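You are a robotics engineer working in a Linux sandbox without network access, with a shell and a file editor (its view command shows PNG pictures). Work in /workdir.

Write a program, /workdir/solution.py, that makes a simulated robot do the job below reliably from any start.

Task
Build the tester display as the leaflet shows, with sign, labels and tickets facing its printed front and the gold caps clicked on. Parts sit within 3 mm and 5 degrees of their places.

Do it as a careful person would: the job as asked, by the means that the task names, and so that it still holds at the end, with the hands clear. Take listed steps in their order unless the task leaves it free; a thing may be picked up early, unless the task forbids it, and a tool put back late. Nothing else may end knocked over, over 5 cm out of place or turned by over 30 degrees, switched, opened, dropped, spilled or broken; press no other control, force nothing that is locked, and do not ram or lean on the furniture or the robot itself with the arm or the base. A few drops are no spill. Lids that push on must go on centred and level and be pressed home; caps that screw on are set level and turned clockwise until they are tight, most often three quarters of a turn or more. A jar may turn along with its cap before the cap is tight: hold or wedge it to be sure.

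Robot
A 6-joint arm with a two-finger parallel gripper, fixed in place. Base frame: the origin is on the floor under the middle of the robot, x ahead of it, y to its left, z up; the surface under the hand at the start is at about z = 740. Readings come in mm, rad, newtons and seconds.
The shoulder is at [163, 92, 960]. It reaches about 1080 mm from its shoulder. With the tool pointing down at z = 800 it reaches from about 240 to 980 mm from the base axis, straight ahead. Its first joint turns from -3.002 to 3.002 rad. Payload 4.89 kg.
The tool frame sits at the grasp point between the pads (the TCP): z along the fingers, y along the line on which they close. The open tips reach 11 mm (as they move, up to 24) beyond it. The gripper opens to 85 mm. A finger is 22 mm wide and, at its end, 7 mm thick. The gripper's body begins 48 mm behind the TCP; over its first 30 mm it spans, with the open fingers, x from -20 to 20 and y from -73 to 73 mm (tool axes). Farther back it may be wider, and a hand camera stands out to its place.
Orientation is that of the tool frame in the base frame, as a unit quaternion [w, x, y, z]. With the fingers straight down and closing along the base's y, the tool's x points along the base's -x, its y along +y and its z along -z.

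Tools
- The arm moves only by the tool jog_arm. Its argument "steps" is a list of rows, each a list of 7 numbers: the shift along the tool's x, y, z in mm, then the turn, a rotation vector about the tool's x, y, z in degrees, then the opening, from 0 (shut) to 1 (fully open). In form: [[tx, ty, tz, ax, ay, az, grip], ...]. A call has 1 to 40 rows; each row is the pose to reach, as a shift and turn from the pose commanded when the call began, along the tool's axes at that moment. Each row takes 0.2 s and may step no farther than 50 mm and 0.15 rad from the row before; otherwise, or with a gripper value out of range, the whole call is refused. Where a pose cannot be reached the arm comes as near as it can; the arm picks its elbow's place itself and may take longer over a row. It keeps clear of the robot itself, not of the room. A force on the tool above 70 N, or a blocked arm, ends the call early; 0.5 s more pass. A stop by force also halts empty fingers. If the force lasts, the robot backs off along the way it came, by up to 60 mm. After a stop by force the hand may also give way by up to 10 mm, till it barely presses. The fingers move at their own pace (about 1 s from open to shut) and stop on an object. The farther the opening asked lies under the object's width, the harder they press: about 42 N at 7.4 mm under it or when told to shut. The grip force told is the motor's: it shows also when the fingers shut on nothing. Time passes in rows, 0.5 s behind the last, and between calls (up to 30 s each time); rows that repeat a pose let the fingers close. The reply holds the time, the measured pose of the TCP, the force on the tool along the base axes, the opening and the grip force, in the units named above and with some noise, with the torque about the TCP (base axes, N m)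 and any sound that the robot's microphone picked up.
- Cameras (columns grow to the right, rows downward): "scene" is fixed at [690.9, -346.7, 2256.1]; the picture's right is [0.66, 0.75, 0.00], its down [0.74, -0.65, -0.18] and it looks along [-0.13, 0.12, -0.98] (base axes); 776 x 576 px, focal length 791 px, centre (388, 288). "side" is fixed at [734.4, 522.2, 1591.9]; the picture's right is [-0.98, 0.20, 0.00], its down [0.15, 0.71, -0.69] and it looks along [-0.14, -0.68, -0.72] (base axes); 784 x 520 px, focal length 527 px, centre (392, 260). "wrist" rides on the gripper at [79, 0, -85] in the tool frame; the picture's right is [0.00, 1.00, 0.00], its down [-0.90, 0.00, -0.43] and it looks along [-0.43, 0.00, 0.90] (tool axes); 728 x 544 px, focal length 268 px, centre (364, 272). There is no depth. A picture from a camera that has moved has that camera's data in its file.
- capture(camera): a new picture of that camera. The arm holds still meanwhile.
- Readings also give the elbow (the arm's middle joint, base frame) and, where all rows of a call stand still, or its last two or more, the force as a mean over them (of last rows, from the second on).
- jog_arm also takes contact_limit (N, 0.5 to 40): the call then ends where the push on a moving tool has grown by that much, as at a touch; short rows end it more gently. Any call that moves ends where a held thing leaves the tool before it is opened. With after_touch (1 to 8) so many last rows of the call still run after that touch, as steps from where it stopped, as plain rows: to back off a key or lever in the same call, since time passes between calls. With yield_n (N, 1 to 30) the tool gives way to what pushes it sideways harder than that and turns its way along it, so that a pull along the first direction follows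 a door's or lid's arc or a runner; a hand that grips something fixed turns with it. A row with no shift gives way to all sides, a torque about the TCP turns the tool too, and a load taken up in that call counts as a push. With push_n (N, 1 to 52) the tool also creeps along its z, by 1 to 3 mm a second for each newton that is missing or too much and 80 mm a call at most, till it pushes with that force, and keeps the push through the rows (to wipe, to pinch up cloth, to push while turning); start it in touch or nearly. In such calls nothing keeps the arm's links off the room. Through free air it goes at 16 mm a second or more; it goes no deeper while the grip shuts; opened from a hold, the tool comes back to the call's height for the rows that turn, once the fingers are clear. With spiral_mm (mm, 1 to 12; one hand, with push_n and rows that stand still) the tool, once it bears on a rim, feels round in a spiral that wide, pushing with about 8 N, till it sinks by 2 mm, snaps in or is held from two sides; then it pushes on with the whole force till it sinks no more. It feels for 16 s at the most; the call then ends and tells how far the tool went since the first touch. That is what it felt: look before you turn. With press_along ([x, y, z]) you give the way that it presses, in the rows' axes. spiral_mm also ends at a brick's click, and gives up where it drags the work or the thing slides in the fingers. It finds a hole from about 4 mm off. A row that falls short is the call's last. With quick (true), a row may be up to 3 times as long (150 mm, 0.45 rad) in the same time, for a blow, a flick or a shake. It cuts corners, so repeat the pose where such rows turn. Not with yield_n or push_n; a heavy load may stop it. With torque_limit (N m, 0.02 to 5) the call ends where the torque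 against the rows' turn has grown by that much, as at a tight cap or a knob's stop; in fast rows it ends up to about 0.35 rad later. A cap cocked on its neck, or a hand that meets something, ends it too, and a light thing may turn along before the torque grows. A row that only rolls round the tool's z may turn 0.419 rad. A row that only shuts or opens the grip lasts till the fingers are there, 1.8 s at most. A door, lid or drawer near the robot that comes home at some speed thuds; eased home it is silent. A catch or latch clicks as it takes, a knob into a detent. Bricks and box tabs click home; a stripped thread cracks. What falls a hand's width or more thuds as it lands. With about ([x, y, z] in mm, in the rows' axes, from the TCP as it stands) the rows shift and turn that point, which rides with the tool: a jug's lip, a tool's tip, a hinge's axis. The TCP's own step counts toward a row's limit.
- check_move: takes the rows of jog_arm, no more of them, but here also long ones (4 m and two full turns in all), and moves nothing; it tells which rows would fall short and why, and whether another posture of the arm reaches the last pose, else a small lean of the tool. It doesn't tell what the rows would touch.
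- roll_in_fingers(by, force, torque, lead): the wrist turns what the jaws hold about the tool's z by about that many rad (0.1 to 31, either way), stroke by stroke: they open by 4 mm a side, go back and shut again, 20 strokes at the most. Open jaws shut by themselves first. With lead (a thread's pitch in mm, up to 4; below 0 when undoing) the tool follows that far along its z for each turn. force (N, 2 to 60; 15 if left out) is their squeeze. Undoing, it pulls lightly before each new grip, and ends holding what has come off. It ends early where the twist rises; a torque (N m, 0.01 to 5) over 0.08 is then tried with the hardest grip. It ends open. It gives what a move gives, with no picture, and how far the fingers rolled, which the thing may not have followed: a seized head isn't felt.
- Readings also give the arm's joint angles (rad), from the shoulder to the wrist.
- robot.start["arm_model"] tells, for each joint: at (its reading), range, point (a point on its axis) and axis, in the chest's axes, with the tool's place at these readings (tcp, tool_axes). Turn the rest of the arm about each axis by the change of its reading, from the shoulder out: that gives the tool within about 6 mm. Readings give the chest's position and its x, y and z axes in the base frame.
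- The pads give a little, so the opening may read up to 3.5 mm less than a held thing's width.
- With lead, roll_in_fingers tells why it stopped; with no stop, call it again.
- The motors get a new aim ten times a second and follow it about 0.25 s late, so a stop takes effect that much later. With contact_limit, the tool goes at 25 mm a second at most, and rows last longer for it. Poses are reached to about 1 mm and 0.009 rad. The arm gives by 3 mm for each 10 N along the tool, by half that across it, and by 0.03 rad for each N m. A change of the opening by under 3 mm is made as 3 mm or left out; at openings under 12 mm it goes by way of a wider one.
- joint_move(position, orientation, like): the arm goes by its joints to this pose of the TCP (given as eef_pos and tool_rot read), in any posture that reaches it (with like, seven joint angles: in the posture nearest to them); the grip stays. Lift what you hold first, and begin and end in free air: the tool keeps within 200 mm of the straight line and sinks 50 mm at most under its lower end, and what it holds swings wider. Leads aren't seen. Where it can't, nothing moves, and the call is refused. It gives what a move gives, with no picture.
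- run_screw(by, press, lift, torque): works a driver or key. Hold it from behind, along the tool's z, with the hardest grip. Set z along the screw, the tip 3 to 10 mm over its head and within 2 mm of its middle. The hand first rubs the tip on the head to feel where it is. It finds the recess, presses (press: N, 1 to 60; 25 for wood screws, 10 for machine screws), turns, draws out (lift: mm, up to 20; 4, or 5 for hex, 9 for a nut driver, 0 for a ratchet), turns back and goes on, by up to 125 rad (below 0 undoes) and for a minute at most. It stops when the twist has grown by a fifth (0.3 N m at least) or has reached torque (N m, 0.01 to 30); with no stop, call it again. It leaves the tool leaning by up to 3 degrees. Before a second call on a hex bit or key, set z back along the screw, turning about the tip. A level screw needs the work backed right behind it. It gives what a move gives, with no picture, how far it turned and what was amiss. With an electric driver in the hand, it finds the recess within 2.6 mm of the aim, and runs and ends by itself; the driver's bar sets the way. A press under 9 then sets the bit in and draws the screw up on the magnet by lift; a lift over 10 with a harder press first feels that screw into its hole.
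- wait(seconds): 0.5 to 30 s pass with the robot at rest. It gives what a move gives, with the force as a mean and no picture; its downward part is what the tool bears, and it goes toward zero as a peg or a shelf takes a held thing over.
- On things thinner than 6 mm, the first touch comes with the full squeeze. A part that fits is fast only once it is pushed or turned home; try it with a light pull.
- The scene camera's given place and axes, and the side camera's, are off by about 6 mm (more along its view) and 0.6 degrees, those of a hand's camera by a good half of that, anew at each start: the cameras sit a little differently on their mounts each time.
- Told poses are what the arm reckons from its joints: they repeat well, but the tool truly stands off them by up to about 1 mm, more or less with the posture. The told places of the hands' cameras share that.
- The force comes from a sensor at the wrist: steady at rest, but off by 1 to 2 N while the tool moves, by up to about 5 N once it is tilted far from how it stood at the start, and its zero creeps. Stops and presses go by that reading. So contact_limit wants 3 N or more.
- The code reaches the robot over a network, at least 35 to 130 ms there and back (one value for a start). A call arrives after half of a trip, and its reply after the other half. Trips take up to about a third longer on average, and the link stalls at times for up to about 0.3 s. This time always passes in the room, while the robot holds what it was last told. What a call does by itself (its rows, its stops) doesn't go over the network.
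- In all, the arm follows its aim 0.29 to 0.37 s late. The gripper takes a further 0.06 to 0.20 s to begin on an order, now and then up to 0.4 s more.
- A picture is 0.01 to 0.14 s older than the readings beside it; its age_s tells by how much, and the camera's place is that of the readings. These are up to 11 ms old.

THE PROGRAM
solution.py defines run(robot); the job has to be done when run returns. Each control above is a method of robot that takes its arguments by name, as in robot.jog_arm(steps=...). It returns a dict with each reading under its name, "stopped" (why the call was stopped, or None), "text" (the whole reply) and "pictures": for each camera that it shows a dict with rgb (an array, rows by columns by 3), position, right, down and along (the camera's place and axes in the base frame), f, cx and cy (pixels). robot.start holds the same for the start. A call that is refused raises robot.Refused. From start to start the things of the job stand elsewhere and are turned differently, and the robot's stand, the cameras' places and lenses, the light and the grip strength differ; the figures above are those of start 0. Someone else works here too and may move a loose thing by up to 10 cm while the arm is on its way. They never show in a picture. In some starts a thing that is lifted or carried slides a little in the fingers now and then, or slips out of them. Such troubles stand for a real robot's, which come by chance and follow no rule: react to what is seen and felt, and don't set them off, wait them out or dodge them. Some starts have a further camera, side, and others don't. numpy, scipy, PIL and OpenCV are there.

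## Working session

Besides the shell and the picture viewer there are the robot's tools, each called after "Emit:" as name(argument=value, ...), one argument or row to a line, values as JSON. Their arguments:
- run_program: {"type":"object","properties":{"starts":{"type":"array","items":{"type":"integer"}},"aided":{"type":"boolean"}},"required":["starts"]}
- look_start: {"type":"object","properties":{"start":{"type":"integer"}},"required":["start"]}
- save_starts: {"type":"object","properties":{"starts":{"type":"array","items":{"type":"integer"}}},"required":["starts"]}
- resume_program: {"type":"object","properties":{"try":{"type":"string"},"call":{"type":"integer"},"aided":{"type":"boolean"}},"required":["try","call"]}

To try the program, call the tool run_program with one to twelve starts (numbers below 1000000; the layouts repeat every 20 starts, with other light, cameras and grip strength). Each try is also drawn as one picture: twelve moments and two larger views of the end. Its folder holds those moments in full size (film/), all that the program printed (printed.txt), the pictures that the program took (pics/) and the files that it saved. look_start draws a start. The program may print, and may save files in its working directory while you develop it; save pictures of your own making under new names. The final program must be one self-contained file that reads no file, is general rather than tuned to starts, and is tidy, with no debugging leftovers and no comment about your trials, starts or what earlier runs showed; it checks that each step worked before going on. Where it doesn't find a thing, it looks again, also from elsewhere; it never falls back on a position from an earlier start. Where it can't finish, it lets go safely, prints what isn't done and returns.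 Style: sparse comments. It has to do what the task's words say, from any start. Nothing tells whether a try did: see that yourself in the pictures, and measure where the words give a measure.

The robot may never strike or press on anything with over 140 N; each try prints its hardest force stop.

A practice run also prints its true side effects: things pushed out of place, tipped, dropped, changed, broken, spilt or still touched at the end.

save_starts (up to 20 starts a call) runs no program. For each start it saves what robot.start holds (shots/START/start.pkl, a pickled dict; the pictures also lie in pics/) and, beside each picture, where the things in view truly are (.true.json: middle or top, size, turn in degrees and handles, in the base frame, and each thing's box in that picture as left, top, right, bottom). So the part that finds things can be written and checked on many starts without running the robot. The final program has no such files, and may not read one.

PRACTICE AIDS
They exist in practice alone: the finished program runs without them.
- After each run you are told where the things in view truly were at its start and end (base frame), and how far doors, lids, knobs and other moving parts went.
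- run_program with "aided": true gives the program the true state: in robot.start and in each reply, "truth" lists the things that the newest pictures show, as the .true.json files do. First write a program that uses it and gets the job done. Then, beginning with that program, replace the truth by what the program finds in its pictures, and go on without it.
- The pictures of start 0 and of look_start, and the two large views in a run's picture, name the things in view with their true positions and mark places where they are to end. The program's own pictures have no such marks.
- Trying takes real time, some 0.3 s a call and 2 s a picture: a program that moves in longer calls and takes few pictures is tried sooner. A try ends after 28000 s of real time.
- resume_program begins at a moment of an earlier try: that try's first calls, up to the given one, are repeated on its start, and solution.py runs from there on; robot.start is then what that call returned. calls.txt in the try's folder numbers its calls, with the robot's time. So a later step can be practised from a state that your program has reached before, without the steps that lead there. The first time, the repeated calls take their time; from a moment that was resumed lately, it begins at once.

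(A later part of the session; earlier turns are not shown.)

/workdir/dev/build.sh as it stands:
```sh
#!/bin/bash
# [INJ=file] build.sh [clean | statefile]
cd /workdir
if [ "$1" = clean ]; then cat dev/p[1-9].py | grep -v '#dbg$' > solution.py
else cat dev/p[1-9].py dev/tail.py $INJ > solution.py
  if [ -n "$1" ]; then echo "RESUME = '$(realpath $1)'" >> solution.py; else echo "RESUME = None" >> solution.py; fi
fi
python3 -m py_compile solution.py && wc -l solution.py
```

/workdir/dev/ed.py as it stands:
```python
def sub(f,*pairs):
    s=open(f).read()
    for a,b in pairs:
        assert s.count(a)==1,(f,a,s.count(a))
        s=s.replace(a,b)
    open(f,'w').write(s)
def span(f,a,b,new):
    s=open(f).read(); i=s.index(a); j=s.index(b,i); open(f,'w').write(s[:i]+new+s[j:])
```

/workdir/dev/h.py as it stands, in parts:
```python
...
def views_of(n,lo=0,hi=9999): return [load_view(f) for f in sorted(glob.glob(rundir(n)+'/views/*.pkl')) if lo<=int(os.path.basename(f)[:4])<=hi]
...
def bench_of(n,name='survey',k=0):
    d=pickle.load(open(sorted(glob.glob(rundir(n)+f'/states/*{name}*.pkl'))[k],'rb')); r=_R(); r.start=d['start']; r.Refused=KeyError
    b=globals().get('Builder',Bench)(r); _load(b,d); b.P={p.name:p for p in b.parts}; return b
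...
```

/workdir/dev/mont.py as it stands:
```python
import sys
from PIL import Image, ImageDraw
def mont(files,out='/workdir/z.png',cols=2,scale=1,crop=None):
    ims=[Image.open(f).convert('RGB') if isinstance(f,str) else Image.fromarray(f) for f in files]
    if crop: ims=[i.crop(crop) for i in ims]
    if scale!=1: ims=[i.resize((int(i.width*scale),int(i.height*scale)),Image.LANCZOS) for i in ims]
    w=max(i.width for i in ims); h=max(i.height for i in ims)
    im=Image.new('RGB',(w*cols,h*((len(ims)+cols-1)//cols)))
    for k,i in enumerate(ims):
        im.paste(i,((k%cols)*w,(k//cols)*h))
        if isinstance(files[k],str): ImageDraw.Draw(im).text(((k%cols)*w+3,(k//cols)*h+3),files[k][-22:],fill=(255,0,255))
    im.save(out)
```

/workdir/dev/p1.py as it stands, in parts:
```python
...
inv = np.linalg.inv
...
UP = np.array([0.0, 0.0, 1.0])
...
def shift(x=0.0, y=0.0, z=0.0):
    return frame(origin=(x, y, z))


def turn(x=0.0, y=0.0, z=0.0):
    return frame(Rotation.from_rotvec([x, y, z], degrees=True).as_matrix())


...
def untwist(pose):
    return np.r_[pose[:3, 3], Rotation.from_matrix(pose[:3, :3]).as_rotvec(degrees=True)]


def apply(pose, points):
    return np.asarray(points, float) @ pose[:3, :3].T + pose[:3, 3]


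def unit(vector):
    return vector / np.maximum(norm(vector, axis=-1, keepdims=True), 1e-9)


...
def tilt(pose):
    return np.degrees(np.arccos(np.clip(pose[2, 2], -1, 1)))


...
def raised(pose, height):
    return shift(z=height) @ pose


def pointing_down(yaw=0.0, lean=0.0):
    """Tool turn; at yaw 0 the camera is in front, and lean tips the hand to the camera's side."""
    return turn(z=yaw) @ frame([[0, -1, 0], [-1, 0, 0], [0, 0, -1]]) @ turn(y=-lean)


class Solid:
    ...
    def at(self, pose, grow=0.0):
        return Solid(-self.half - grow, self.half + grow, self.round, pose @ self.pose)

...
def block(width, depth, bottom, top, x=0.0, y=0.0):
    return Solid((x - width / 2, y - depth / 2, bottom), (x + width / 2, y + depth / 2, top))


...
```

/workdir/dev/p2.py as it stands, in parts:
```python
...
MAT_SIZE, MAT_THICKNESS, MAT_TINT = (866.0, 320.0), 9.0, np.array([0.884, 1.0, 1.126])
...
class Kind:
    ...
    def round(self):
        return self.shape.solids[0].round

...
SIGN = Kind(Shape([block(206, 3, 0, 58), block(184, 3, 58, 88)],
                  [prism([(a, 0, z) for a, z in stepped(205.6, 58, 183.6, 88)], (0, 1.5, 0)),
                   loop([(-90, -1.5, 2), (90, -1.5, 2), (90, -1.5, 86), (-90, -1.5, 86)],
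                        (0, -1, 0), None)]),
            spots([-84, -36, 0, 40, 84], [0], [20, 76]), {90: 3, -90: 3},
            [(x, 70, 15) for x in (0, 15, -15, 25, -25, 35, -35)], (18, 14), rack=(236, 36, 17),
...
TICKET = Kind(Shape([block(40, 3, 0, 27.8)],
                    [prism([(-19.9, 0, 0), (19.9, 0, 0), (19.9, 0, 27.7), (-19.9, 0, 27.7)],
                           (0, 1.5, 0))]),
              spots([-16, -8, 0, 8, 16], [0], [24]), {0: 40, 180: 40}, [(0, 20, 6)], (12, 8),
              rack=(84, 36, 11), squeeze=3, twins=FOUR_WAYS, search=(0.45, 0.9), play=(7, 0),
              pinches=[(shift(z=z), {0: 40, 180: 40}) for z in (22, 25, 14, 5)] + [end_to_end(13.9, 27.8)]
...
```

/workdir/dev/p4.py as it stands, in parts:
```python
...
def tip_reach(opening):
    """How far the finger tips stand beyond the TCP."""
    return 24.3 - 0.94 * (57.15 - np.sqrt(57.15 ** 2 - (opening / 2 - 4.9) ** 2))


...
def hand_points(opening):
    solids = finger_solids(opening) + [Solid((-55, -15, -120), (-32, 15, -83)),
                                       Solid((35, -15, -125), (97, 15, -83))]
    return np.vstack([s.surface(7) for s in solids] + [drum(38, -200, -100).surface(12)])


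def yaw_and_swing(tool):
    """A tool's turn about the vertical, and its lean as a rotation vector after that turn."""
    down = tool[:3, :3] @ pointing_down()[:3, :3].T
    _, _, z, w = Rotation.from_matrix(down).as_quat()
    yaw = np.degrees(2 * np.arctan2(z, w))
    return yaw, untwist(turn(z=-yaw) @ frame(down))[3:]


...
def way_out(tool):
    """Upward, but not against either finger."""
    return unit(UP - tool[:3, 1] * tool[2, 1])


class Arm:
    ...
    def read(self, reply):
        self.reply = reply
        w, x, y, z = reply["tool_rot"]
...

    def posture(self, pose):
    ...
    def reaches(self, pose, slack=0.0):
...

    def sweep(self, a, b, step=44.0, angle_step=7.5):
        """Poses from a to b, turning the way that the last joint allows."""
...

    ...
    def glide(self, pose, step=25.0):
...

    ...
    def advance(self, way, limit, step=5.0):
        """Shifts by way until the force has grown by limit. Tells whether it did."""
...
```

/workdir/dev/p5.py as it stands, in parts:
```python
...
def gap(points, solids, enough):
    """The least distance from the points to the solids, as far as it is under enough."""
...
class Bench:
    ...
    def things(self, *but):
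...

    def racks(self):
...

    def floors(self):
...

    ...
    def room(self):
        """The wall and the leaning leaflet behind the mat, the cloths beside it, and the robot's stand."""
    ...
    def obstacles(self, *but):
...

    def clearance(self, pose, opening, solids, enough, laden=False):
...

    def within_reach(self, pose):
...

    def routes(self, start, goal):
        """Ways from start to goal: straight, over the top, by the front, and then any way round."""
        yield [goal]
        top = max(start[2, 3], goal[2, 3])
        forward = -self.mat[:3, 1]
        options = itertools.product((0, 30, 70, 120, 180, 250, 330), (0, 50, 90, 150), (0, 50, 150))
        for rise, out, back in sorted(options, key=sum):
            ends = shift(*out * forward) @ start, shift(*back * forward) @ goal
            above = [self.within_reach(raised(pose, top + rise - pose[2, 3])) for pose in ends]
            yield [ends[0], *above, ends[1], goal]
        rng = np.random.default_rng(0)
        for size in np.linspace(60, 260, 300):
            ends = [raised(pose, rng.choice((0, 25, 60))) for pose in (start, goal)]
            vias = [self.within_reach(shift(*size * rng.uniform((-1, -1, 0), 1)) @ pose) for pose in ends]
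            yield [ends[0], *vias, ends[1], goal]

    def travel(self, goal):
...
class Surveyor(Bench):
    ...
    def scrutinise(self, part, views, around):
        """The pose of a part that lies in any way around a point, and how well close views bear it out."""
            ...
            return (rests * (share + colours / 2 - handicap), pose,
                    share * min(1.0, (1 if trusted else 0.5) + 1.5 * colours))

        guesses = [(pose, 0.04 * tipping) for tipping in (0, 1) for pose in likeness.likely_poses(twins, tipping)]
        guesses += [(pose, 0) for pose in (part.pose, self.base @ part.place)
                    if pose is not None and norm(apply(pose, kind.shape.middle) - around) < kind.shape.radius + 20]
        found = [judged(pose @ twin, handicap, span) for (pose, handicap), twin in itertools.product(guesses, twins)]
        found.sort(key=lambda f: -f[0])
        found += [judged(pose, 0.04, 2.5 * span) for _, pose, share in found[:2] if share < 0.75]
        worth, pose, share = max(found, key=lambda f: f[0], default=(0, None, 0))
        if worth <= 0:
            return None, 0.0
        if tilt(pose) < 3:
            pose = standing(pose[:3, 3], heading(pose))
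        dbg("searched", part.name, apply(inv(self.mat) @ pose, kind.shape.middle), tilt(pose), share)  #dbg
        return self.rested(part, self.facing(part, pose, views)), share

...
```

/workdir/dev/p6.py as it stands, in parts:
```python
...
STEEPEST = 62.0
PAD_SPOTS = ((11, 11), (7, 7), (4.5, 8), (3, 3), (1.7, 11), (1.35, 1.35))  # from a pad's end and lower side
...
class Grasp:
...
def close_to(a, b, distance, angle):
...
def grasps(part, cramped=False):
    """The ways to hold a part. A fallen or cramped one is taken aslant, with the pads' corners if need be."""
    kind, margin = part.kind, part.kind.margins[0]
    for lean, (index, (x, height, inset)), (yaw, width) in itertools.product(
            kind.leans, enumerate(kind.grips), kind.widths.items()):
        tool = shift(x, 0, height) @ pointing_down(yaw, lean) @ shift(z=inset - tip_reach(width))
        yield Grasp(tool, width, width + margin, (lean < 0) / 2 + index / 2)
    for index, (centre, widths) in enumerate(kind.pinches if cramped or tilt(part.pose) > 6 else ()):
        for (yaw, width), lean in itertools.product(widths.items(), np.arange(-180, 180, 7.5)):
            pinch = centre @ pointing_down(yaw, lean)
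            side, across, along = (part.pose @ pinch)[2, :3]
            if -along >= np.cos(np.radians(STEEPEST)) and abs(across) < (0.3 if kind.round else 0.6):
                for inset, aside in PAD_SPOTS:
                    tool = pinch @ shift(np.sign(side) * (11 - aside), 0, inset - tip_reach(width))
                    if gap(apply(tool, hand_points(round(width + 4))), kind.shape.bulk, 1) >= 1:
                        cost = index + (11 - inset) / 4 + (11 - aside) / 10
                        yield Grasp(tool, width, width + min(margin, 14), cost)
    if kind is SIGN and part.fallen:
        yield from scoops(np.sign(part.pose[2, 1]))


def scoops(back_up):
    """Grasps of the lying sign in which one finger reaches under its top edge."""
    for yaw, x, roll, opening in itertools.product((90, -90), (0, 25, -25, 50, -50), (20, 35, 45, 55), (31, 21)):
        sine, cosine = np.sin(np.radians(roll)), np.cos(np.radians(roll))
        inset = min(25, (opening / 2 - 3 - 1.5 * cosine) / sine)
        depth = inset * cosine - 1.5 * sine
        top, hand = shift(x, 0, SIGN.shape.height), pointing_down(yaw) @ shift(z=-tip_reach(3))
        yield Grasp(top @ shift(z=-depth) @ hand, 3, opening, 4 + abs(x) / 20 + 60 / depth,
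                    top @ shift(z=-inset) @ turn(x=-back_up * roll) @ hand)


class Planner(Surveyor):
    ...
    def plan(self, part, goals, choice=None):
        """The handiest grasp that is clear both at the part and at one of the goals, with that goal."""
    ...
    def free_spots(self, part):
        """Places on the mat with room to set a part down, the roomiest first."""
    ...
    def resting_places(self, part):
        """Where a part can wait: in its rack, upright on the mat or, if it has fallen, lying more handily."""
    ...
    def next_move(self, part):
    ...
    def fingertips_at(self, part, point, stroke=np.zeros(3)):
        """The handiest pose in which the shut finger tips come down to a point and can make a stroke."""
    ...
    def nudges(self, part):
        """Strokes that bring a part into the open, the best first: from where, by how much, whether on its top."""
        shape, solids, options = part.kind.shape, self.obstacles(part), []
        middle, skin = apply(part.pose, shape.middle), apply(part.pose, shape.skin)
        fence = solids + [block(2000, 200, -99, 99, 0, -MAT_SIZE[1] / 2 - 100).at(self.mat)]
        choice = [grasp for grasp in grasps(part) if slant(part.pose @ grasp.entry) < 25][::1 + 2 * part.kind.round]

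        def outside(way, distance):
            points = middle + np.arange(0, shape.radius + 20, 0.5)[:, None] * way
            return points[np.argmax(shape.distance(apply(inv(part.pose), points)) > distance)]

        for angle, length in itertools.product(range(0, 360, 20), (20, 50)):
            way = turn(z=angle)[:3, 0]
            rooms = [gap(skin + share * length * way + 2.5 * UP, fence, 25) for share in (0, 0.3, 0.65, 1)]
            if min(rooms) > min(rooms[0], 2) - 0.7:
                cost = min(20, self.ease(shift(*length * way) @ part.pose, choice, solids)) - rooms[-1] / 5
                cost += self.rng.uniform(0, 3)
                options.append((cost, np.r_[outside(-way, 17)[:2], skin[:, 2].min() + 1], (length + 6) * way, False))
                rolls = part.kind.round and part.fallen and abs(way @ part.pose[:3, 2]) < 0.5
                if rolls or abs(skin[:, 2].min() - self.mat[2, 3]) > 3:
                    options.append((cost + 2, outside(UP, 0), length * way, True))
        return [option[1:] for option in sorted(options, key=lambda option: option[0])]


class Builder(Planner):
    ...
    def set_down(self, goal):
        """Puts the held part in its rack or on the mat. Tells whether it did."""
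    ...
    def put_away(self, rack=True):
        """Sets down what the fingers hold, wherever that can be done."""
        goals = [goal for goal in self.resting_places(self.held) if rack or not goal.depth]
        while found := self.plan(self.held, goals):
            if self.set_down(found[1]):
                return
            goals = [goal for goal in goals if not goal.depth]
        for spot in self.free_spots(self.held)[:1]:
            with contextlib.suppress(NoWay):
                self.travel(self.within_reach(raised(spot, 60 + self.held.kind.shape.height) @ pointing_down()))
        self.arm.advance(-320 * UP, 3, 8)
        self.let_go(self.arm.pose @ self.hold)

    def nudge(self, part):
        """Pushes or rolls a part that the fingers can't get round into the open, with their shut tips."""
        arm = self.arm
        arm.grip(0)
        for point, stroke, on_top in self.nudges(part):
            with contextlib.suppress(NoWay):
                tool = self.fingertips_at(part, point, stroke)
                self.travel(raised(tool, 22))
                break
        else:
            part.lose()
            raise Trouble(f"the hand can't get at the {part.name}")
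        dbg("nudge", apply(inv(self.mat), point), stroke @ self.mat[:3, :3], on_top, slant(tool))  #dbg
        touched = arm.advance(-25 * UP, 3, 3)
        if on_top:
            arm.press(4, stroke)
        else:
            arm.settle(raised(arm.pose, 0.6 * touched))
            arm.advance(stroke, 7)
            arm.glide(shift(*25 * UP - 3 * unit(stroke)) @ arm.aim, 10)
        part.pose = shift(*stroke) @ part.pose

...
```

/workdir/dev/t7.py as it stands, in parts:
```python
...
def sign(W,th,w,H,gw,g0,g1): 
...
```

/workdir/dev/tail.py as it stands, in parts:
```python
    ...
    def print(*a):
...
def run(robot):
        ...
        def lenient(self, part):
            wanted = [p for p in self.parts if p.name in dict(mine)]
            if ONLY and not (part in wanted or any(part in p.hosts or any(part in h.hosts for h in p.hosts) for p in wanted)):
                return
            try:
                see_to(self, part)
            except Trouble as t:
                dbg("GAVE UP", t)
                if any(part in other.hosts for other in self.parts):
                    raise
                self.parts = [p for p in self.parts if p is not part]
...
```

```bash
cd /workdir; export OMP_NUM_THREADS=1 OPENBLAS_NUM_THREADS=1; mkdir -p dev/old12; cp dev/p[1-6].py dev/old12/; ls runs/056_start511/states | tail -5; grep -E "^[12] #(12[3-6]) " runs/056_start511/dbg.txt | cut -c1-200 | head; grep -A9 "^#125 " runs/056_start511/texts.txt | head -12
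cat > /tmp/t.py <<'E'
exec(open('dev/h.py').read())
b=bench_of('056/511','before_sign',-1); s=b.P['sign']
found=b.next_move(s); g,goal=found
tool=s.pose@g.entry; b.held,b.hold,b.grasp=s,inv(g.tool),g
start=shift(*36*way_out(tool))@tool; b.arm.aim=b.arm.pose=start; b.arm.width=58
end=raised(goal.pose@inv(b.hold),20)
for p in (start,end): print(untwist(inv(b.mat)@p)[:3], yaw_and_swing(inv(b.mat)@p), b.arm.posture(p)[:3], b.clearance(p,58,b.obstacles()+b.floors(),18,True))
for route in itertools.islice(b.routes(start,end),0,85,20):
    poses=[p for a,c in zip([start]+route,route) if not np.allclose(a,c,atol=1e-3) for p in b.arm.sweep(a,c)]
    print([ (int(b.clearance(p,58,b.obstacles()+b.floors(),20,True)) if b.arm.reaches(p,.01) else 'X') for p in poses])
E
python3 /tmp/t.py | cut -c1-330
```

```text
0062_inspected_right_post.pkl
0069_before_right_post.pkl
0071_before_sign.pkl
0112_searched_sign.pkl
0113_before_sign.pkl
2 #123 t=332 c=120   jog 1 {} [ 0.23  0.01  0.26  0.08 -0.04  0.14] [1.40 1.20 2.00] 72.40 0.00 None 
2 #124 t=333 c=120   jog 1 {} [ 0.23 -0.02  0.01  0.08 -0.04  0.14] [1.60 0.80 3.30] 58.10 32.60 None 
1 #124 t=333 c=120 gripped 58.10 [1.60 0.80 3.30] [ 0.62 -0.5  -0.21  0.11 -0.05  0.19]
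2 #125 t=335 c=120   jog 6 {} [-0.3  -0.34  0.42 -0.04 -0.07  0.09] [0.70 1.40 1.60] 58.10 32.30 None 
1 #125 t=335 c=136 TROUBLE there is no free way for the hand
1 #125 t=335 c=136 PRINT At the sign: there is no free way for the hand.
2 #126 t=353 c=136   jog 4 {} [-0.29 -0.32  0.28 -0.01 -0.06  0.11] [0.40 1.50 1.30] 58.10 31.80 None 
1 #126 t=353 c=138 plan sign width 58 slants 26.57 0.05 yaw -0.00 goal None [ 62.   9.  27. -69.  69. -69.] 16.31
1 #126 t=353 c=155 TROUBLE there is no free way for the hand
1 #126 t=353 c=155 PRINT At the sign: there is no free way for the hand.
#125 time: 335.2
eef_pos: [803.8, -256.2, 815.3]
tool_rot: [-0.091, -0.364, 0.902, 0.211]
force: [0.7, 1.4, 1.6]
moment: [-0.28, 0.01, 0.11]
width: 58.1
grip_force: 32.3
joint angles: [-0.536, 1.196, 0.0, 0.48, 1.222, 1.463, -1.328]
elbow: [403.1, -195.9, 1116.1]
joints allow a turn about the tool's z of: [4.363, -1.571]
no plan sign 1
plan sign width 58 slants 26.57 0.00 yaw -0.00 goal None [ 62.   9.  27. -69.  69. -69.] 25.30
plan sign width 3 slants 45.00 0.00 yaw 90.00 goal 0 [-6. 56. 26.  0.  0. -0.] 19.71
[-180.15  157.07   67.61] (np.float64(88.86482135877492), array([-0.64, 26.56,  0.  ])) (np.float64(0.9711219483512091), np.float64(-30.710028779322123), np.float64(-76.05686990675794)) 18.0
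[ 91.28 -94.97  63.71] (np.float64(-0.036366374686442146), array([ 0.,  0., -0.])) (np.float64(0.4325689276761993), np.float64(-52.72367077498829), np.float64(-7.7417336522755855)) 18.0
[20, 20, 16, 6, -3, -7, -8, -8, -8, -8, -7, -8, -7, -6, -8, 1, 14, 15, 16, 0, 8, 9, 14, 18, 19]
[4, -7, -7, -7, -4, -5, -5, -6, -3, 0, -8, -8, 3, 20, 20, 15, 3, -7, -3, 7, 20, 20, 20, 20, 20, 20, 20, 20, 20, 20, 20, 20, 20, 20, 19]
[16, -7, -6, -3, -3, -3, -1, 3, 9, 5, 1, 12, 20, 20, 20, 20, 20, 20, 20, 20, 20, 20, 20, 20, 20, 20, 20, 20, 20, 20, 20, 14, 11, 20, 20, 20, 20, 20, 19]
[16, -7, -6, -3, -3, -1, 12, 20, 20, 20, 20, 20, 15, 9, 19, 20, 20, 20, 20, 20, 20, 20, 20, 20, 20, 20, 20, 20, 20, 20, 20, 20, 20, 20, 20, 20, 20, 13, 11, 20, 20, 20, 20, 20, 19]
[4, -7, -6, -8, -8, -7, 18, 20, 20, 20, 20, 20, 20, 20, 20, 20, 20, 20, 20, 20, 20, 20, 20, 20, 20, 20, 20, 20, 20, 20, 20, 20, 20, 20, 20, 20, 20, 20, 20, 20, 20, 20, 20, 20, 20, 20, 20, 20, 20, 20, 15, 11, 11, 20, 20, 20, 20, 20, 19]
```

```bash
cd /workdir; export OMP_NUM_THREADS=1 OPENBLAS_NUM_THREADS=1; python3 - <<'E'
exec(open('/workdir/dev/ed.py').read())
sub('p5.py',("""        for size in np.linspace(60, 260, 300):
            ends = [raised(pose, rng.choice((0, 25, 60))) for pose in (start, goal)]
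            vias = [self.within_reach(shift(*size * rng.uniform((-1, -1, 0), 1)) @ pose) for pose in ends]
            yield [ends[0], *vias, ends[1], goal]
""","""        for size, level in itertools.product(np.linspace(60, 260, 240), (0, top + 260)):
            ends = [raised(pose, rng.choice((0, 25, 60))) for pose in (start, goal)]
            vias = [self.within_reach(shift(*size * rng.uniform((-1, -1, 0), 1)) @ pose) for pose in ends]
            above = [self.within_reach(raised(via, max(0, level - via[2, 3]))) for via in vias]
            yield [ends[0], vias[0], *above, vias[1], ends[1], goal]
"""))
E
cat >> /tmp/t.py <<'E'
LEVEL=2
b.arm.follow=lambda poses: print('OK',len(poses))
t=time.time()
try: b.travel(end)
except NoWay as e: print(e)
print(time.time()-t)
E
python3 /tmp/t.py | tail -3 | cut -c1-200; cat dev/ed.py; cat dev/drop_t.py | cut -c1-220
```

```text
[4, -7, -6, -8, -8, -7, 18, 20, 20, 20, 20, 20, 20, 20, 20, 20, 20, 20, 20, 20, 20, 20, 20, 20, 20, 20, 20, 20, 20, 20, 20, 20, 20, 20, 20, 20, 20, 20, 20, 20, 20, 20, 20, 20, 20, 20, 20, 20, 20, 20, 
there is no free way for the hand
15.212007761001587
def sub(f,*pairs):
    s=open(f).read()
    for a,b in pairs:
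        assert s.count(a)==1,(f,a,s.count(a))
        s=s.replace(a,b)
    open(f,'w').write(s)
def span(f,a,b,new):
    s=open(f).read(); i=s.index(a); j=s.index(b,i); open(f,'w').write(s[:i]+new+s[j:])
"""drop_t.py lo hi [kinds] : planner + router on random resting poses (no vision, no physics)"""
exec(open('dev/h.py').read())
LEVEL=int(os.environ.get('L',0))
def _jog(self,poses,**o):
    self.aim=self.pose=poses[-1]; self.width=self.opening if _B.held is None else _B.grasp.width
Arm.jog=_jog
ATT={'post':{'lying':[turn(x=90)@turn(z=s) for s in (0,90,180,270)]},
 'sign':{'up':[turn(x=-90)],'down':[turn(x=90)]},
 'cap':{'upright':[turn()],'side':[turn(x=90)],'dome':[turn(x=120)],'over':[turn(x=180)]},
 'support':{'flat':[turn(y=90),turn(y=-90)],'edge':[turn(x=90),turn(x=-90)],'upright':[turn()]},
 'shelf':{'upright':[turn()],'side':[turn(x=90),turn(x=-90)],'over':[turn(x=180)]},
 'tester':{'lying':[turn(x=90)@turn(z=s) for s in range(0,360,40)],'upright':[turn()]},
 'pot':{'upright':[turn()],'side':[turn(x=90)@turn(z=s) for s in range(0,360,40)],'over':[turn(x=180)]},
 'cup':{'upright':[turn()],'side':[turn(x=90)],'over':[turn(x=180)]},
 'ticket':{'up':[turn(x=-90)],'down':[turn(x=90)]}}
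def case(seed,kinds):
    rng=np.random.default_rng(seed); kind=kinds[seed%len(kinds)]
    while 1:
        run=rng.choice([r for r in sorted(glob.glob('runs/031_*')+glob.glob('runs/028_*')) if '283' not in r])
        name=rng.choice([p.name for p in leaflet() if p.name.endswith(kind)])
        b=bench_of(run[5:8]+'/'+run.split('start')[1],'before_'+name.replace(' ','_')); p=b.P[name]
        if p.pose is None or p.done or p.fallen or b.held: continue
        att=rng.choice([a for a in ATT[kind] if not os.environ.get('ATT') or a in os.environ['ATT']]); R=ATT[kind][att][rng.integers(len(ATT[kind][att]))]; sh=p.kind.shape
        a,z=apply(inv(b.mat),p.pose[:3,3]),apply(inv(b.mat),b.target(p)[:3,3])
        for _ in range(300):
            xy=(a+(z-a)*rng.uniform(0,1))[:2]+rng.normal(0,40,2); yaw=rng.uniform(-180,180) if kind not in('sign','shelf') else rng.normal(0,25)
            pose=b.mat@shift(*xy)@turn(z=yaw)@R@shift(*-sh.middle); mid=pose[:3,3]+pose[:3,:3]@sh.middle
            on=BASE.distance(apply(inv(b.base),[np.r_[mid[:2],b.base[2,3]-5]]))[0]<-4.9
            if abs(xy[1])>(155 if not on else 999): continue
            pose=raised(pose,(b.base[2,3] if on else b.mat[2,3])-apply(pose,sh.skin)[:,2].min()); sk=apply(pose,sh.skin)
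            if gap(sk,b.things(p,BASE)+b.racks(),3)>0.5 and (on or gap(sk,[BASE.solids[0].at(b.base)],3)>0.5):
                p.pose=pose; return b,p,f'{seed} {run[-3:]} {name} {att} {"base" if on else "mat"} {(xy-apply(inv(b.mat),b.base[:3,3])[:2]).round()} {yaw:.0f}'
def play(b,p):
    global _B; _B=b; arm=b.arm; log=[]; arm.opening=arm.width=85
    for step in range(9):
        keep=p.pose
        arm.aim=arm.pose=b.vantage(b.base[:3,3],420,0,20); arm.opening=arm.width=85
        try:
            f=None if p.fallen and len(p.misses)>1 else b.next_move(p)
            if f is None:
                p.misses=(); arm.reply={'stopped':None}; b.nudge(p); log.append('nudge')
                mid=apply(p.pose,p.kind.shape.middle); on=BASE.distance(apply(inv(b.base),[np.r_[mid[:2],b.base[2,3]-5]]))[0]<0
                if not on and gap(apply(p.pose,p.kind.shape.skin)-10*UP,[BASE.solids[0].at(b.base)],1)>0: p.pose=raised(p.pose,b.mat[2,3]-apply(p.pose,p.kind.shape.skin)[:,2].min())
                continue
            g,goal=f; arm.opening=arm.width=g.opening; tool=p.pose@g.entry
            try: b.travel(shift(*rise_over(p,p.pose,tool)*way_out(tool))@tool)
            except NoWay: p.misses+=(tool,); log.append('NOWAY-to'); continue
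            b.held,b.hold,b.grasp,p.misses=p,inv(g.tool),g,(); arm.width=g.width
            arm.aim=arm.pose=shift(*(36*way_out(tool) if g.entry is g.tool else 80*UP))@tool
            try: b.travel(raised(goal.pose@g.tool,goal.depth+18+37*(p.kind is SIGN)))
            except NoWay:
                log.append('NOWAY-laden'); f2=b.plan(p,b.resting_places(p))
                if f2 is None: b.held=None; continue
                goal=f2[1]
            b.held=None; p.pose=goal.pose
            if goal.spin is not None: return 'ok',log
            log.append('rack' if goal.depth else 'stand' if tilt(goal.pose)<20 else 'bed')
        except Trouble as t: b.held=None; return 'FAIL',log+[str(t)[:22]]
    return 'FAIL',log
if __name__=='__main__':
    kinds=sys.argv[3].split(',') if len(sys.argv)>3 else list(ATT)
    for seed in range(int(sys.argv[1]),int(sys.argv[2])):
        b,p,txt=case(seed,kinds); t=time.time(); r,log=play(b,p); _print(r,txt,'|',*log,f'{time.time()-t:.0f}s',flush=True)Traceback (most recent call last):
  File "<stdin>", line 2, in <module>
  File "<string>", line 2, in sub
FileNotFoundError: [Errno 2] No such file or directory: 'p5.py'
```

```bash
cd /workdir; export OMP_NUM_THREADS=1 OPENBLAS_NUM_THREADS=1; python3 - <<'E'
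exec(open('/workdir/dev/ed.py').read())
sub('dev/p5.py',("""        for size in np.linspace(60, 260, 300):
            ends = [raised(pose, rng.choice((0, 25, 60))) for pose in (start, goal)]
            vias = [self.within_reach(shift(*size * rng.uniform((-1, -1, 0), 1)) @ pose) for pose in ends]
            yield [ends[0], *vias, ends[1], goal]
""","""        for size, level in itertools.product(np.linspace(60, 260, 240), (0, top + 260)):
            ends = [raised(pose, rng.choice((0, 25, 60))) for pose in (start, goal)]
            vias = [self.within_reach(shift(*size * rng.uniform((-1, -1, 0), 1)) @ pose) for pose in ends]
            above = [self.within_reach(raised(via, max(0, level - via[2, 3]))) for via in vias]
            yield [ends[0], vias[0], *above, vias[1], ends[1], goal]
"""))
E
python3 /tmp/t.py | tail -3 | cut -c1-200
```

```text
 travel 0.04 None 48 [ 91.28 -94.97  63.71] [18.00 18.00]
OK 48
5.7458412647247314
```

```bash
cd /workdir; export OMP_NUM_THREADS=1 OPENBLAS_NUM_THREADS=1; grep -n "def end_to_end" -A6 dev/p2.py; grep -n "def pointing_down" -A5 dev/p1.py; grep -n "def slant" -A4 dev/p*.py; grep -n "pinches" dev/p2.py; grep -n "def fallen" -B1 -A22 dev/p2.py; ls runs/056_start504/states | sed -n 5,30p | tr '\n' ' '
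```

```text
94:def end_to_end(middle, length, x=0.0):
95-    return shift(x, 0, middle) @ turn(x=90), {90: length, -90: length}
96-
97-
98-ANY_WAY = tuple(range(-180, 180, 10))
99-END_FOR_END = ((0, 0), (180, 0))
100-FOUR_WAYS = tuple(itertools.product((0, 180), (0, 180)))
88:def pointing_down(yaw=0.0, lean=0.0):
89-    """Tool turn; at yaw 0 the camera is in front, and lean tips the hand to the camera's side."""
90-    return turn(z=yaw) @ frame([[0, -1, 0], [-1, 0, 0], [0, 0, -1]]) @ turn(y=-lean)
91-
92-
93-class Solid:
dev/p1.py:75:def slant(tool):
dev/p1.py-76-    """How far a tool pose, or each of many, is from pointing straight down."""
dev/p1.py-77-    return np.degrees(np.arccos(np.clip(-tool[..., 2, 2], -1, 1)))
dev/p1.py-78-
dev/p1.py-79-
74:    pinches: tuple = ()         # frames and widths at which to take it when it has fallen
112:            rack=(64, 46, 22), play=(2.6, 2.6), pinches=[(shift(z=z), POST_WIDTHS) for z in (185, 160, 130)],
120:            pinches=[end_to_end(29, 58, x) for x in (96, -96, 99, -99)],
127:           pinches=[(shift(z=10), all_round(24.8)), end_to_end(11.7, 23.4)])
132:               pinches=[(shift(z=55), {0: 8, 180: 8}), (shift(z=76), {90: 28, -90: 28}),
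141:              pinches=[(shift(z=z), all_round(width)) for z, width in ((54, 30), (32, 30), (80, 20.8))],
147:           pinches=[(shift(z=20), all_round(42)), end_to_end(18, 36)])
152:           pinches=[(shift(z=24), all_round(41.8))], twins=END_FOR_END, plain=0.5,
159:              pinches=[(shift(z=z), {0: 40, 180: 40}) for z in (22, 25, 14, 5)] + [end_to_end(13.9, 27.8)]
197-    @property
198:    def fallen(self):
199-        return tilt(self.pose) > 20
200-
201-    def at_home(self, pose):
202-        """Whether it is in its rack in this pose, either way up."""
203-        return (self.home is not None and norm(apply(pose - self.home, self.kind.shape.middle)) < 6
204-                and abs(tilt(pose) - 90) > 75)
205-
206-    def veil(self, pose):
207-        """The height under which it shows no outline: a standing cup mirrors what it stands on."""
208-        return pose[2, 3] + 35 if self.kind is CUP and tilt(pose) < 20 else -np.inf
209-
210-    def lose(self, pose=None):
211-        self.last_seen = apply(self.pose if pose is None else pose, self.kind.shape.middle)
212-        self.pose = None
213-
214-    def solids(self):
215-        return [solid.at(self.pose) for solid in self.kind.shape.bulk]
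216-
217-
218-def leaflet():
219-    """The parts in the order of the leaflet's steps 2 to 9; step 1 is the base."""
220-    sides = (("left", -1), ("right", 1))
0062_inspected_right_post.pkl 0070_before_right_post.pkl 0072_before_sign.pkl 0115_searched_sign.pkl 0116_before_sign.pkl 0152_searched_sign.pkl 0153_before_sign.pkl 0169_searched_sign.pkl 0170_before_sign.pkl 0186_searched_sign.pkl 0187_before_sign.pkl 0214_searched_sign.pkl 0215_before_sign.pkl 0253_searched_sign.pkl 0254_before_sign.pkl 0281_searched_sign.pkl 0282_before_sign.pkl 0309_searched_sign.pkl 0310_before_sign.pkl 0337_searched_sign.pkl 0338_before_sign.pkl 0365_searched_sign.pkl 0366_before_sign.pkl 
```

```bash
cd /workdir; export OMP_NUM_THREADS=1 OPENBLAS_NUM_THREADS=1; python3 - <<'E'
exec(open('/workdir/dev/ed.py').read())
span('dev/p6.py',"    for index, (centre, widths) in enumerate(kind.pinches if cramped","    if kind is SIGN and part.fallen:\n        yield from scoops",
'''    for (rank, upright, width), lean in itertools.product(
            pinches(part) if cramped or tilt(part.pose) > 6 else (), np.arange(-180, 180, 7.5)):
        pinch = upright @ turn(y=-lean)
        side, across, along = (part.pose @ pinch)[2, :3]
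        if -along >= np.cos(np.radians(STEEPEST)) and abs(across) < (0.3 if kind.round else 0.6):
            for inset, aside in PAD_SPOTS:
                tool = pinch @ shift(np.sign(side) * (11 - aside), 0, inset - tip_reach(width))
                if gap(apply(tool, hand_points(round(width + 4))), kind.shape.bulk, 1) >= 1:
                    yield Grasp(tool, width, width + min(margin, 14), rank + (11 - inset) / 4 + (11 - aside) / 10)
''')
sub('dev/p6.py',('''def scoops(back_up):''','''def pinches(part):
    """Ranks, tool frames and widths. A card that lies propped up is also taken level, at its lower edge."""
    for rank, (centre, widths) in enumerate(part.kind.pinches):
        for yaw, width in widths.items():
            pinch = centre @ pointing_down(yaw)
            yield rank, pinch, width
            _, across, along = (part.pose @ pinch)[2, :3]
            if part.kind in (SIGN, TICKET) and 0.1 < abs(across) < 0.45 and abs(along) > 0.7:
                roll, edge = np.arctan(-across / along), np.sign(across) * width / 2
                pinch = pinch @ shift(y=-edge) @ turn(x=np.degrees(roll)) @ shift(y=edge * np.cos(roll))
                yield rank, pinch, width * np.cos(roll)


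def scoops(back_up):'''))
span('dev/p6.py','''        goals = [goal for goal in self.resting_places(self.held) if rack or not goal.depth]''','''        for spot in self.free_spots(self.held)[:1]:''',
'''        goals = [goal for goal in self.resting_places(self.held) if rack or not goal.depth]
        for _ in range(4):
            found = self.plan(self.held, goals)
            if found is None:
                break
            with contextlib.suppress(NoWay):
                self.set_down(found[1])
            if self.held is None:
                return
            goals = [goal for goal in goals if not goal.depth and not close_to(goal.pose, found[1].pose, 60, 50)]
''')
E
cat > /tmp/t2.py <<'E'
exec(open('dev/h.py').read())
for k in ('0116','0153','0170','0187','0254'):
    b=bench_of('056/504',k+'_before_sign'); s=b.P['sign']; print(k,apply(inv(b.mat)@s.pose,SIGN.shape.middle).round(),round(tilt(s.pose),1))
    t=time.time(); f=b.next_move(s)
    if f is None:
        for pt,st,top in b.nudges(s)[:5]:
            try: b.fingertips_at(s,pt,st); ok='ok'
            except NoWay: ok='no'
            print('   nudge',apply(inv(b.mat),pt).round(),(st@b.mat[:3,:3]).round(),top,ok)
    else: print('  tool',untwist(inv(b.mat)@s.pose@f[0].entry)[:3], (s.pose@f[0].entry)[2,:3])
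    print('  ',round(time.time()-t))
E
python3 /tmp/t2.py | cut -c1-200
```

```text
0116 [-296.  105.   15.] 78.7
no plan sign 1
plan sign width 58 slants 26.30 22.50 yaw 0.00 goal None [-74.   6.  27. -69. -69.  69.] 25.21
plan sign width 3 slants 45.00 0.00 yaw -90.00 goal 0 [-6. 53. 26.  0. -0.  0.] 18.46
  tool [-393.64   87.63   34.26] [ 0.4  0.2 -0.9]
   6
0153 [-296.  101.   15.] 72.7
no plan sign 1
no plan sign 11
   nudge [-416.  111.    1.] [26. -2.  0.] False no
   nudge [-399.  148.    1.] [ 24. -11.   0.] False no
   nudge [-351.  155.    1.] [ 18. -18.   0.] False no
   nudge [-217.  157.    1.] [-21. -15.  -0.] False no
   nudge [-217.  157.    1.] [-46. -32.  -0.] False no
   6
0170 [-318.   97.   14.] 73.9
no plan sign 1
no plan sign 11
   nudge [-438.  107.    1.] [56. -5.  0.] False no
   nudge [-422.  145.    1.] [ 51. -23.   0.] False no
   nudge [-279.  153.    1.] [-15. -21.  -0.] False no
   nudge [-238.  154.    1.] [-21. -15.  -0.] False no
   nudge [-208.  127.    1.] [-25.  -7.  -0.] False no
   6
0187 [-339.   94.   13.] 75.1
no plan sign 1
no plan sign 11
   nudge [-396.  150.    1.] [ 18. -18.   0.] False no
   nudge [-444.  142.    1.] [ 24. -11.   0.] False no
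   nudge [-366.  150.    1.] [ 11. -24.   0.] False no
   nudge [-459.  104.    1.] [56. -5.  0.] False no
   nudge [-344.  150.    1.] [  2. -26.   0.] False no
   5
0254 [-339.   92.   13.] 75.5
no plan sign 1
no plan sign 11
   nudge [-459.   60.    1.] [25.  7.  0.] False no
   nudge [-444.  140.    1.] [ 51. -23.   0.] False no
   nudge [-397.  150.    1.] [ 18. -18.   0.] False no
   nudge [-444.  140.    1.] [ 24. -11.   0.] False no
   nudge [-345.  149.    1.] [  2. -26.   0.] False no
   5
```

```bash
cd /workdir; export OMP_NUM_THREADS=1 OPENBLAS_NUM_THREADS=1; python3 - <<'E'
exec(open('/workdir/dev/ed.py').read())
sub('dev/p6.py',('''        fence = solids + [block(2000, 200, -99, 99, 0, -MAT_SIZE[1] / 2 - 100).at(self.mat)]
''','''        beside = [rack for rack in self.racks() if gap(skin + 6 * UP, [rack], 9) < gap(skin, [rack], 9) + 4]
        fence = self.room() + self.things(part) + beside
        fence.append(block(2000, 200, -99, 99, 0, -MAT_SIZE[1] / 2 - 100).at(self.mat))
        uphill = np.linalg.lstsq((skin - middle)[:, :2], (skin - middle)[:, 2], rcond=None)[0]
        uphill *= len(beside) < len(self.racks())
'''),('''                cost += self.rng.uniform(0, 3)
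''','''                cost += self.rng.uniform(0, 3) - 25 * uphill @ way[:2]
'''),('''            arm.advance(stroke, 7)
            arm.glide(shift(*25 * UP - 3 * unit(stroke)) @ arm.aim, 10)
''','''            start = arm.aim
            arm.advance(stroke, 7)
            arm.glide(start, 15)
            arm.glide(raised(start, 25), 10)
'''))
E
python3 /tmp/t2.py | cut -c1-200
cat > /tmp/t3.py <<'E'
exec(open('dev/h.py').read())
LEVEL=0
for r,k in (('056/504','0153'),('056/504','0214')):
    b=bench_of(r,k+'_searched' if k=='0214' else '0115_searched'); s=b.P['sign']; n=int(k) if k=='0214' else 115
    V=views_of(r,n-2*b.extra['close']+1,n)
    t=time.time(); pose,sh=b.scrutinise(s,V,b.extra['middle']); print(k,len(V),tilt(pose),sh,time.time()-t)
E
python3 /tmp/t3.py; sed -i 's/for _, pose, share in found\[:2\] if share < 0.75/for _, pose, share in found[:2] if share < 0.85/' dev/p5.py; python3 /tmp/t3.py
```

```text
0116 [-296.  105.   15.] 78.7
no plan sign 1
plan sign width 58 slants 26.30 22.50 yaw 0.00 goal None [-74.   6.  27. -69. -69.  69.] 25.21
plan sign width 3 slants 45.00 0.00 yaw -90.00 goal 0 [-6. 53. 26.  0. -0.  0.] 18.46
  tool [-393.64   87.63   34.26] [ 0.4  0.2 -0.9]
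   5
0153 [-296.  101.   15.] 72.7
no plan sign 1
no plan sign 11
   nudge [-414.   69.    1.] [25.  7.  0.] False ok
   nudge [-375.   45.    1.] [21. 15.  0.] False ok
   nudge [-416.  111.    1.] [26. -2.  0.] False no
   nudge [-311.   46.    1.] [ 7. 25.  0.] False ok
   nudge [-399.  148.    1.] [ 24. -11.   0.] False no
   7
0170 [-318.   97.   14.] 73.9
no plan sign 1
no plan sign 11
   nudge [-437.   64.    1.] [54. 15.  0.] False no
   nudge [-357.   40.    1.] [32. 46.  0.] False no
   nudge [-438.  107.    1.] [56. -5.  0.] False no
   nudge [-399.   40.    1.] [46. 32.  0.] False ok
   nudge [-422.  145.    1.] [ 51. -23.   0.] False no
   7
0187 [-339.   94.   13.] 75.1
no plan sign 1
no plan sign 11
   nudge [-379.   37.    1.] [32. 46.  0.] False ok
   nudge [-379.   37.    1.] [15. 21.  0.] False ok
   nudge [-354.   37.    1.] [ 7. 25.  0.] False ok
   nudge [-354.   37.    1.] [14. 54.  0.] False no
   nudge [-420.   36.    1.] [46. 32.  0.] False ok
   7
0254 [-339.   92.   13.] 75.5
no plan sign 1
no plan sign 11
   nudge [-379.   35.    1.] [32. 46.  0.] False ok
   nudge [-459.   60.    1.] [54. 15.  0.] False no
   nudge [-420.   35.    1.] [46. 32.  0.] False ok
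   nudge [-459.   60.    1.] [25.  7.  0.] False no
   nudge [-420.   35.    1.] [21. 15.  0.] False ok
   6
0153 5 72.46585863803942 1.0131832797427653 19.166440725326538
0214 5 79.4463965955177 0.7729613733905579 21.918424129486084
0153 5 72.46585863803942 1.0131832797427653 22.642465353012085
0214 5 75.03111405855002 0.9744804655029093 21.787310361862183
```

```bash
cd /workdir; export OMP_NUM_THREADS=1 OPENBLAS_NUM_THREADS=1; python3 - <<'E'
exec(open('/workdir/dev/ed.py').read())
sub('dev/tail.py',("if any(part in other.hosts for other in self.parts):","if part.kind is SIGN or any(part in other.hosts for other in self.parts):"))
I={504:0.39,511:0.43,512:0.3,513:0.35,514:0.47,515:0.52,516:0.57,517:0.62,518:0.33,526:0.41,528:0.5,529:0.68}
open('dev/inject9.py','w').write("MAX_CALLS = 420\nONLY = True\nINJECT = %r\n"%{s:[('sign',f)] for s,f in I.items()})
E
INJ=dev/inject9.py dev/build.sh
```

```text
2665 solution.py
```

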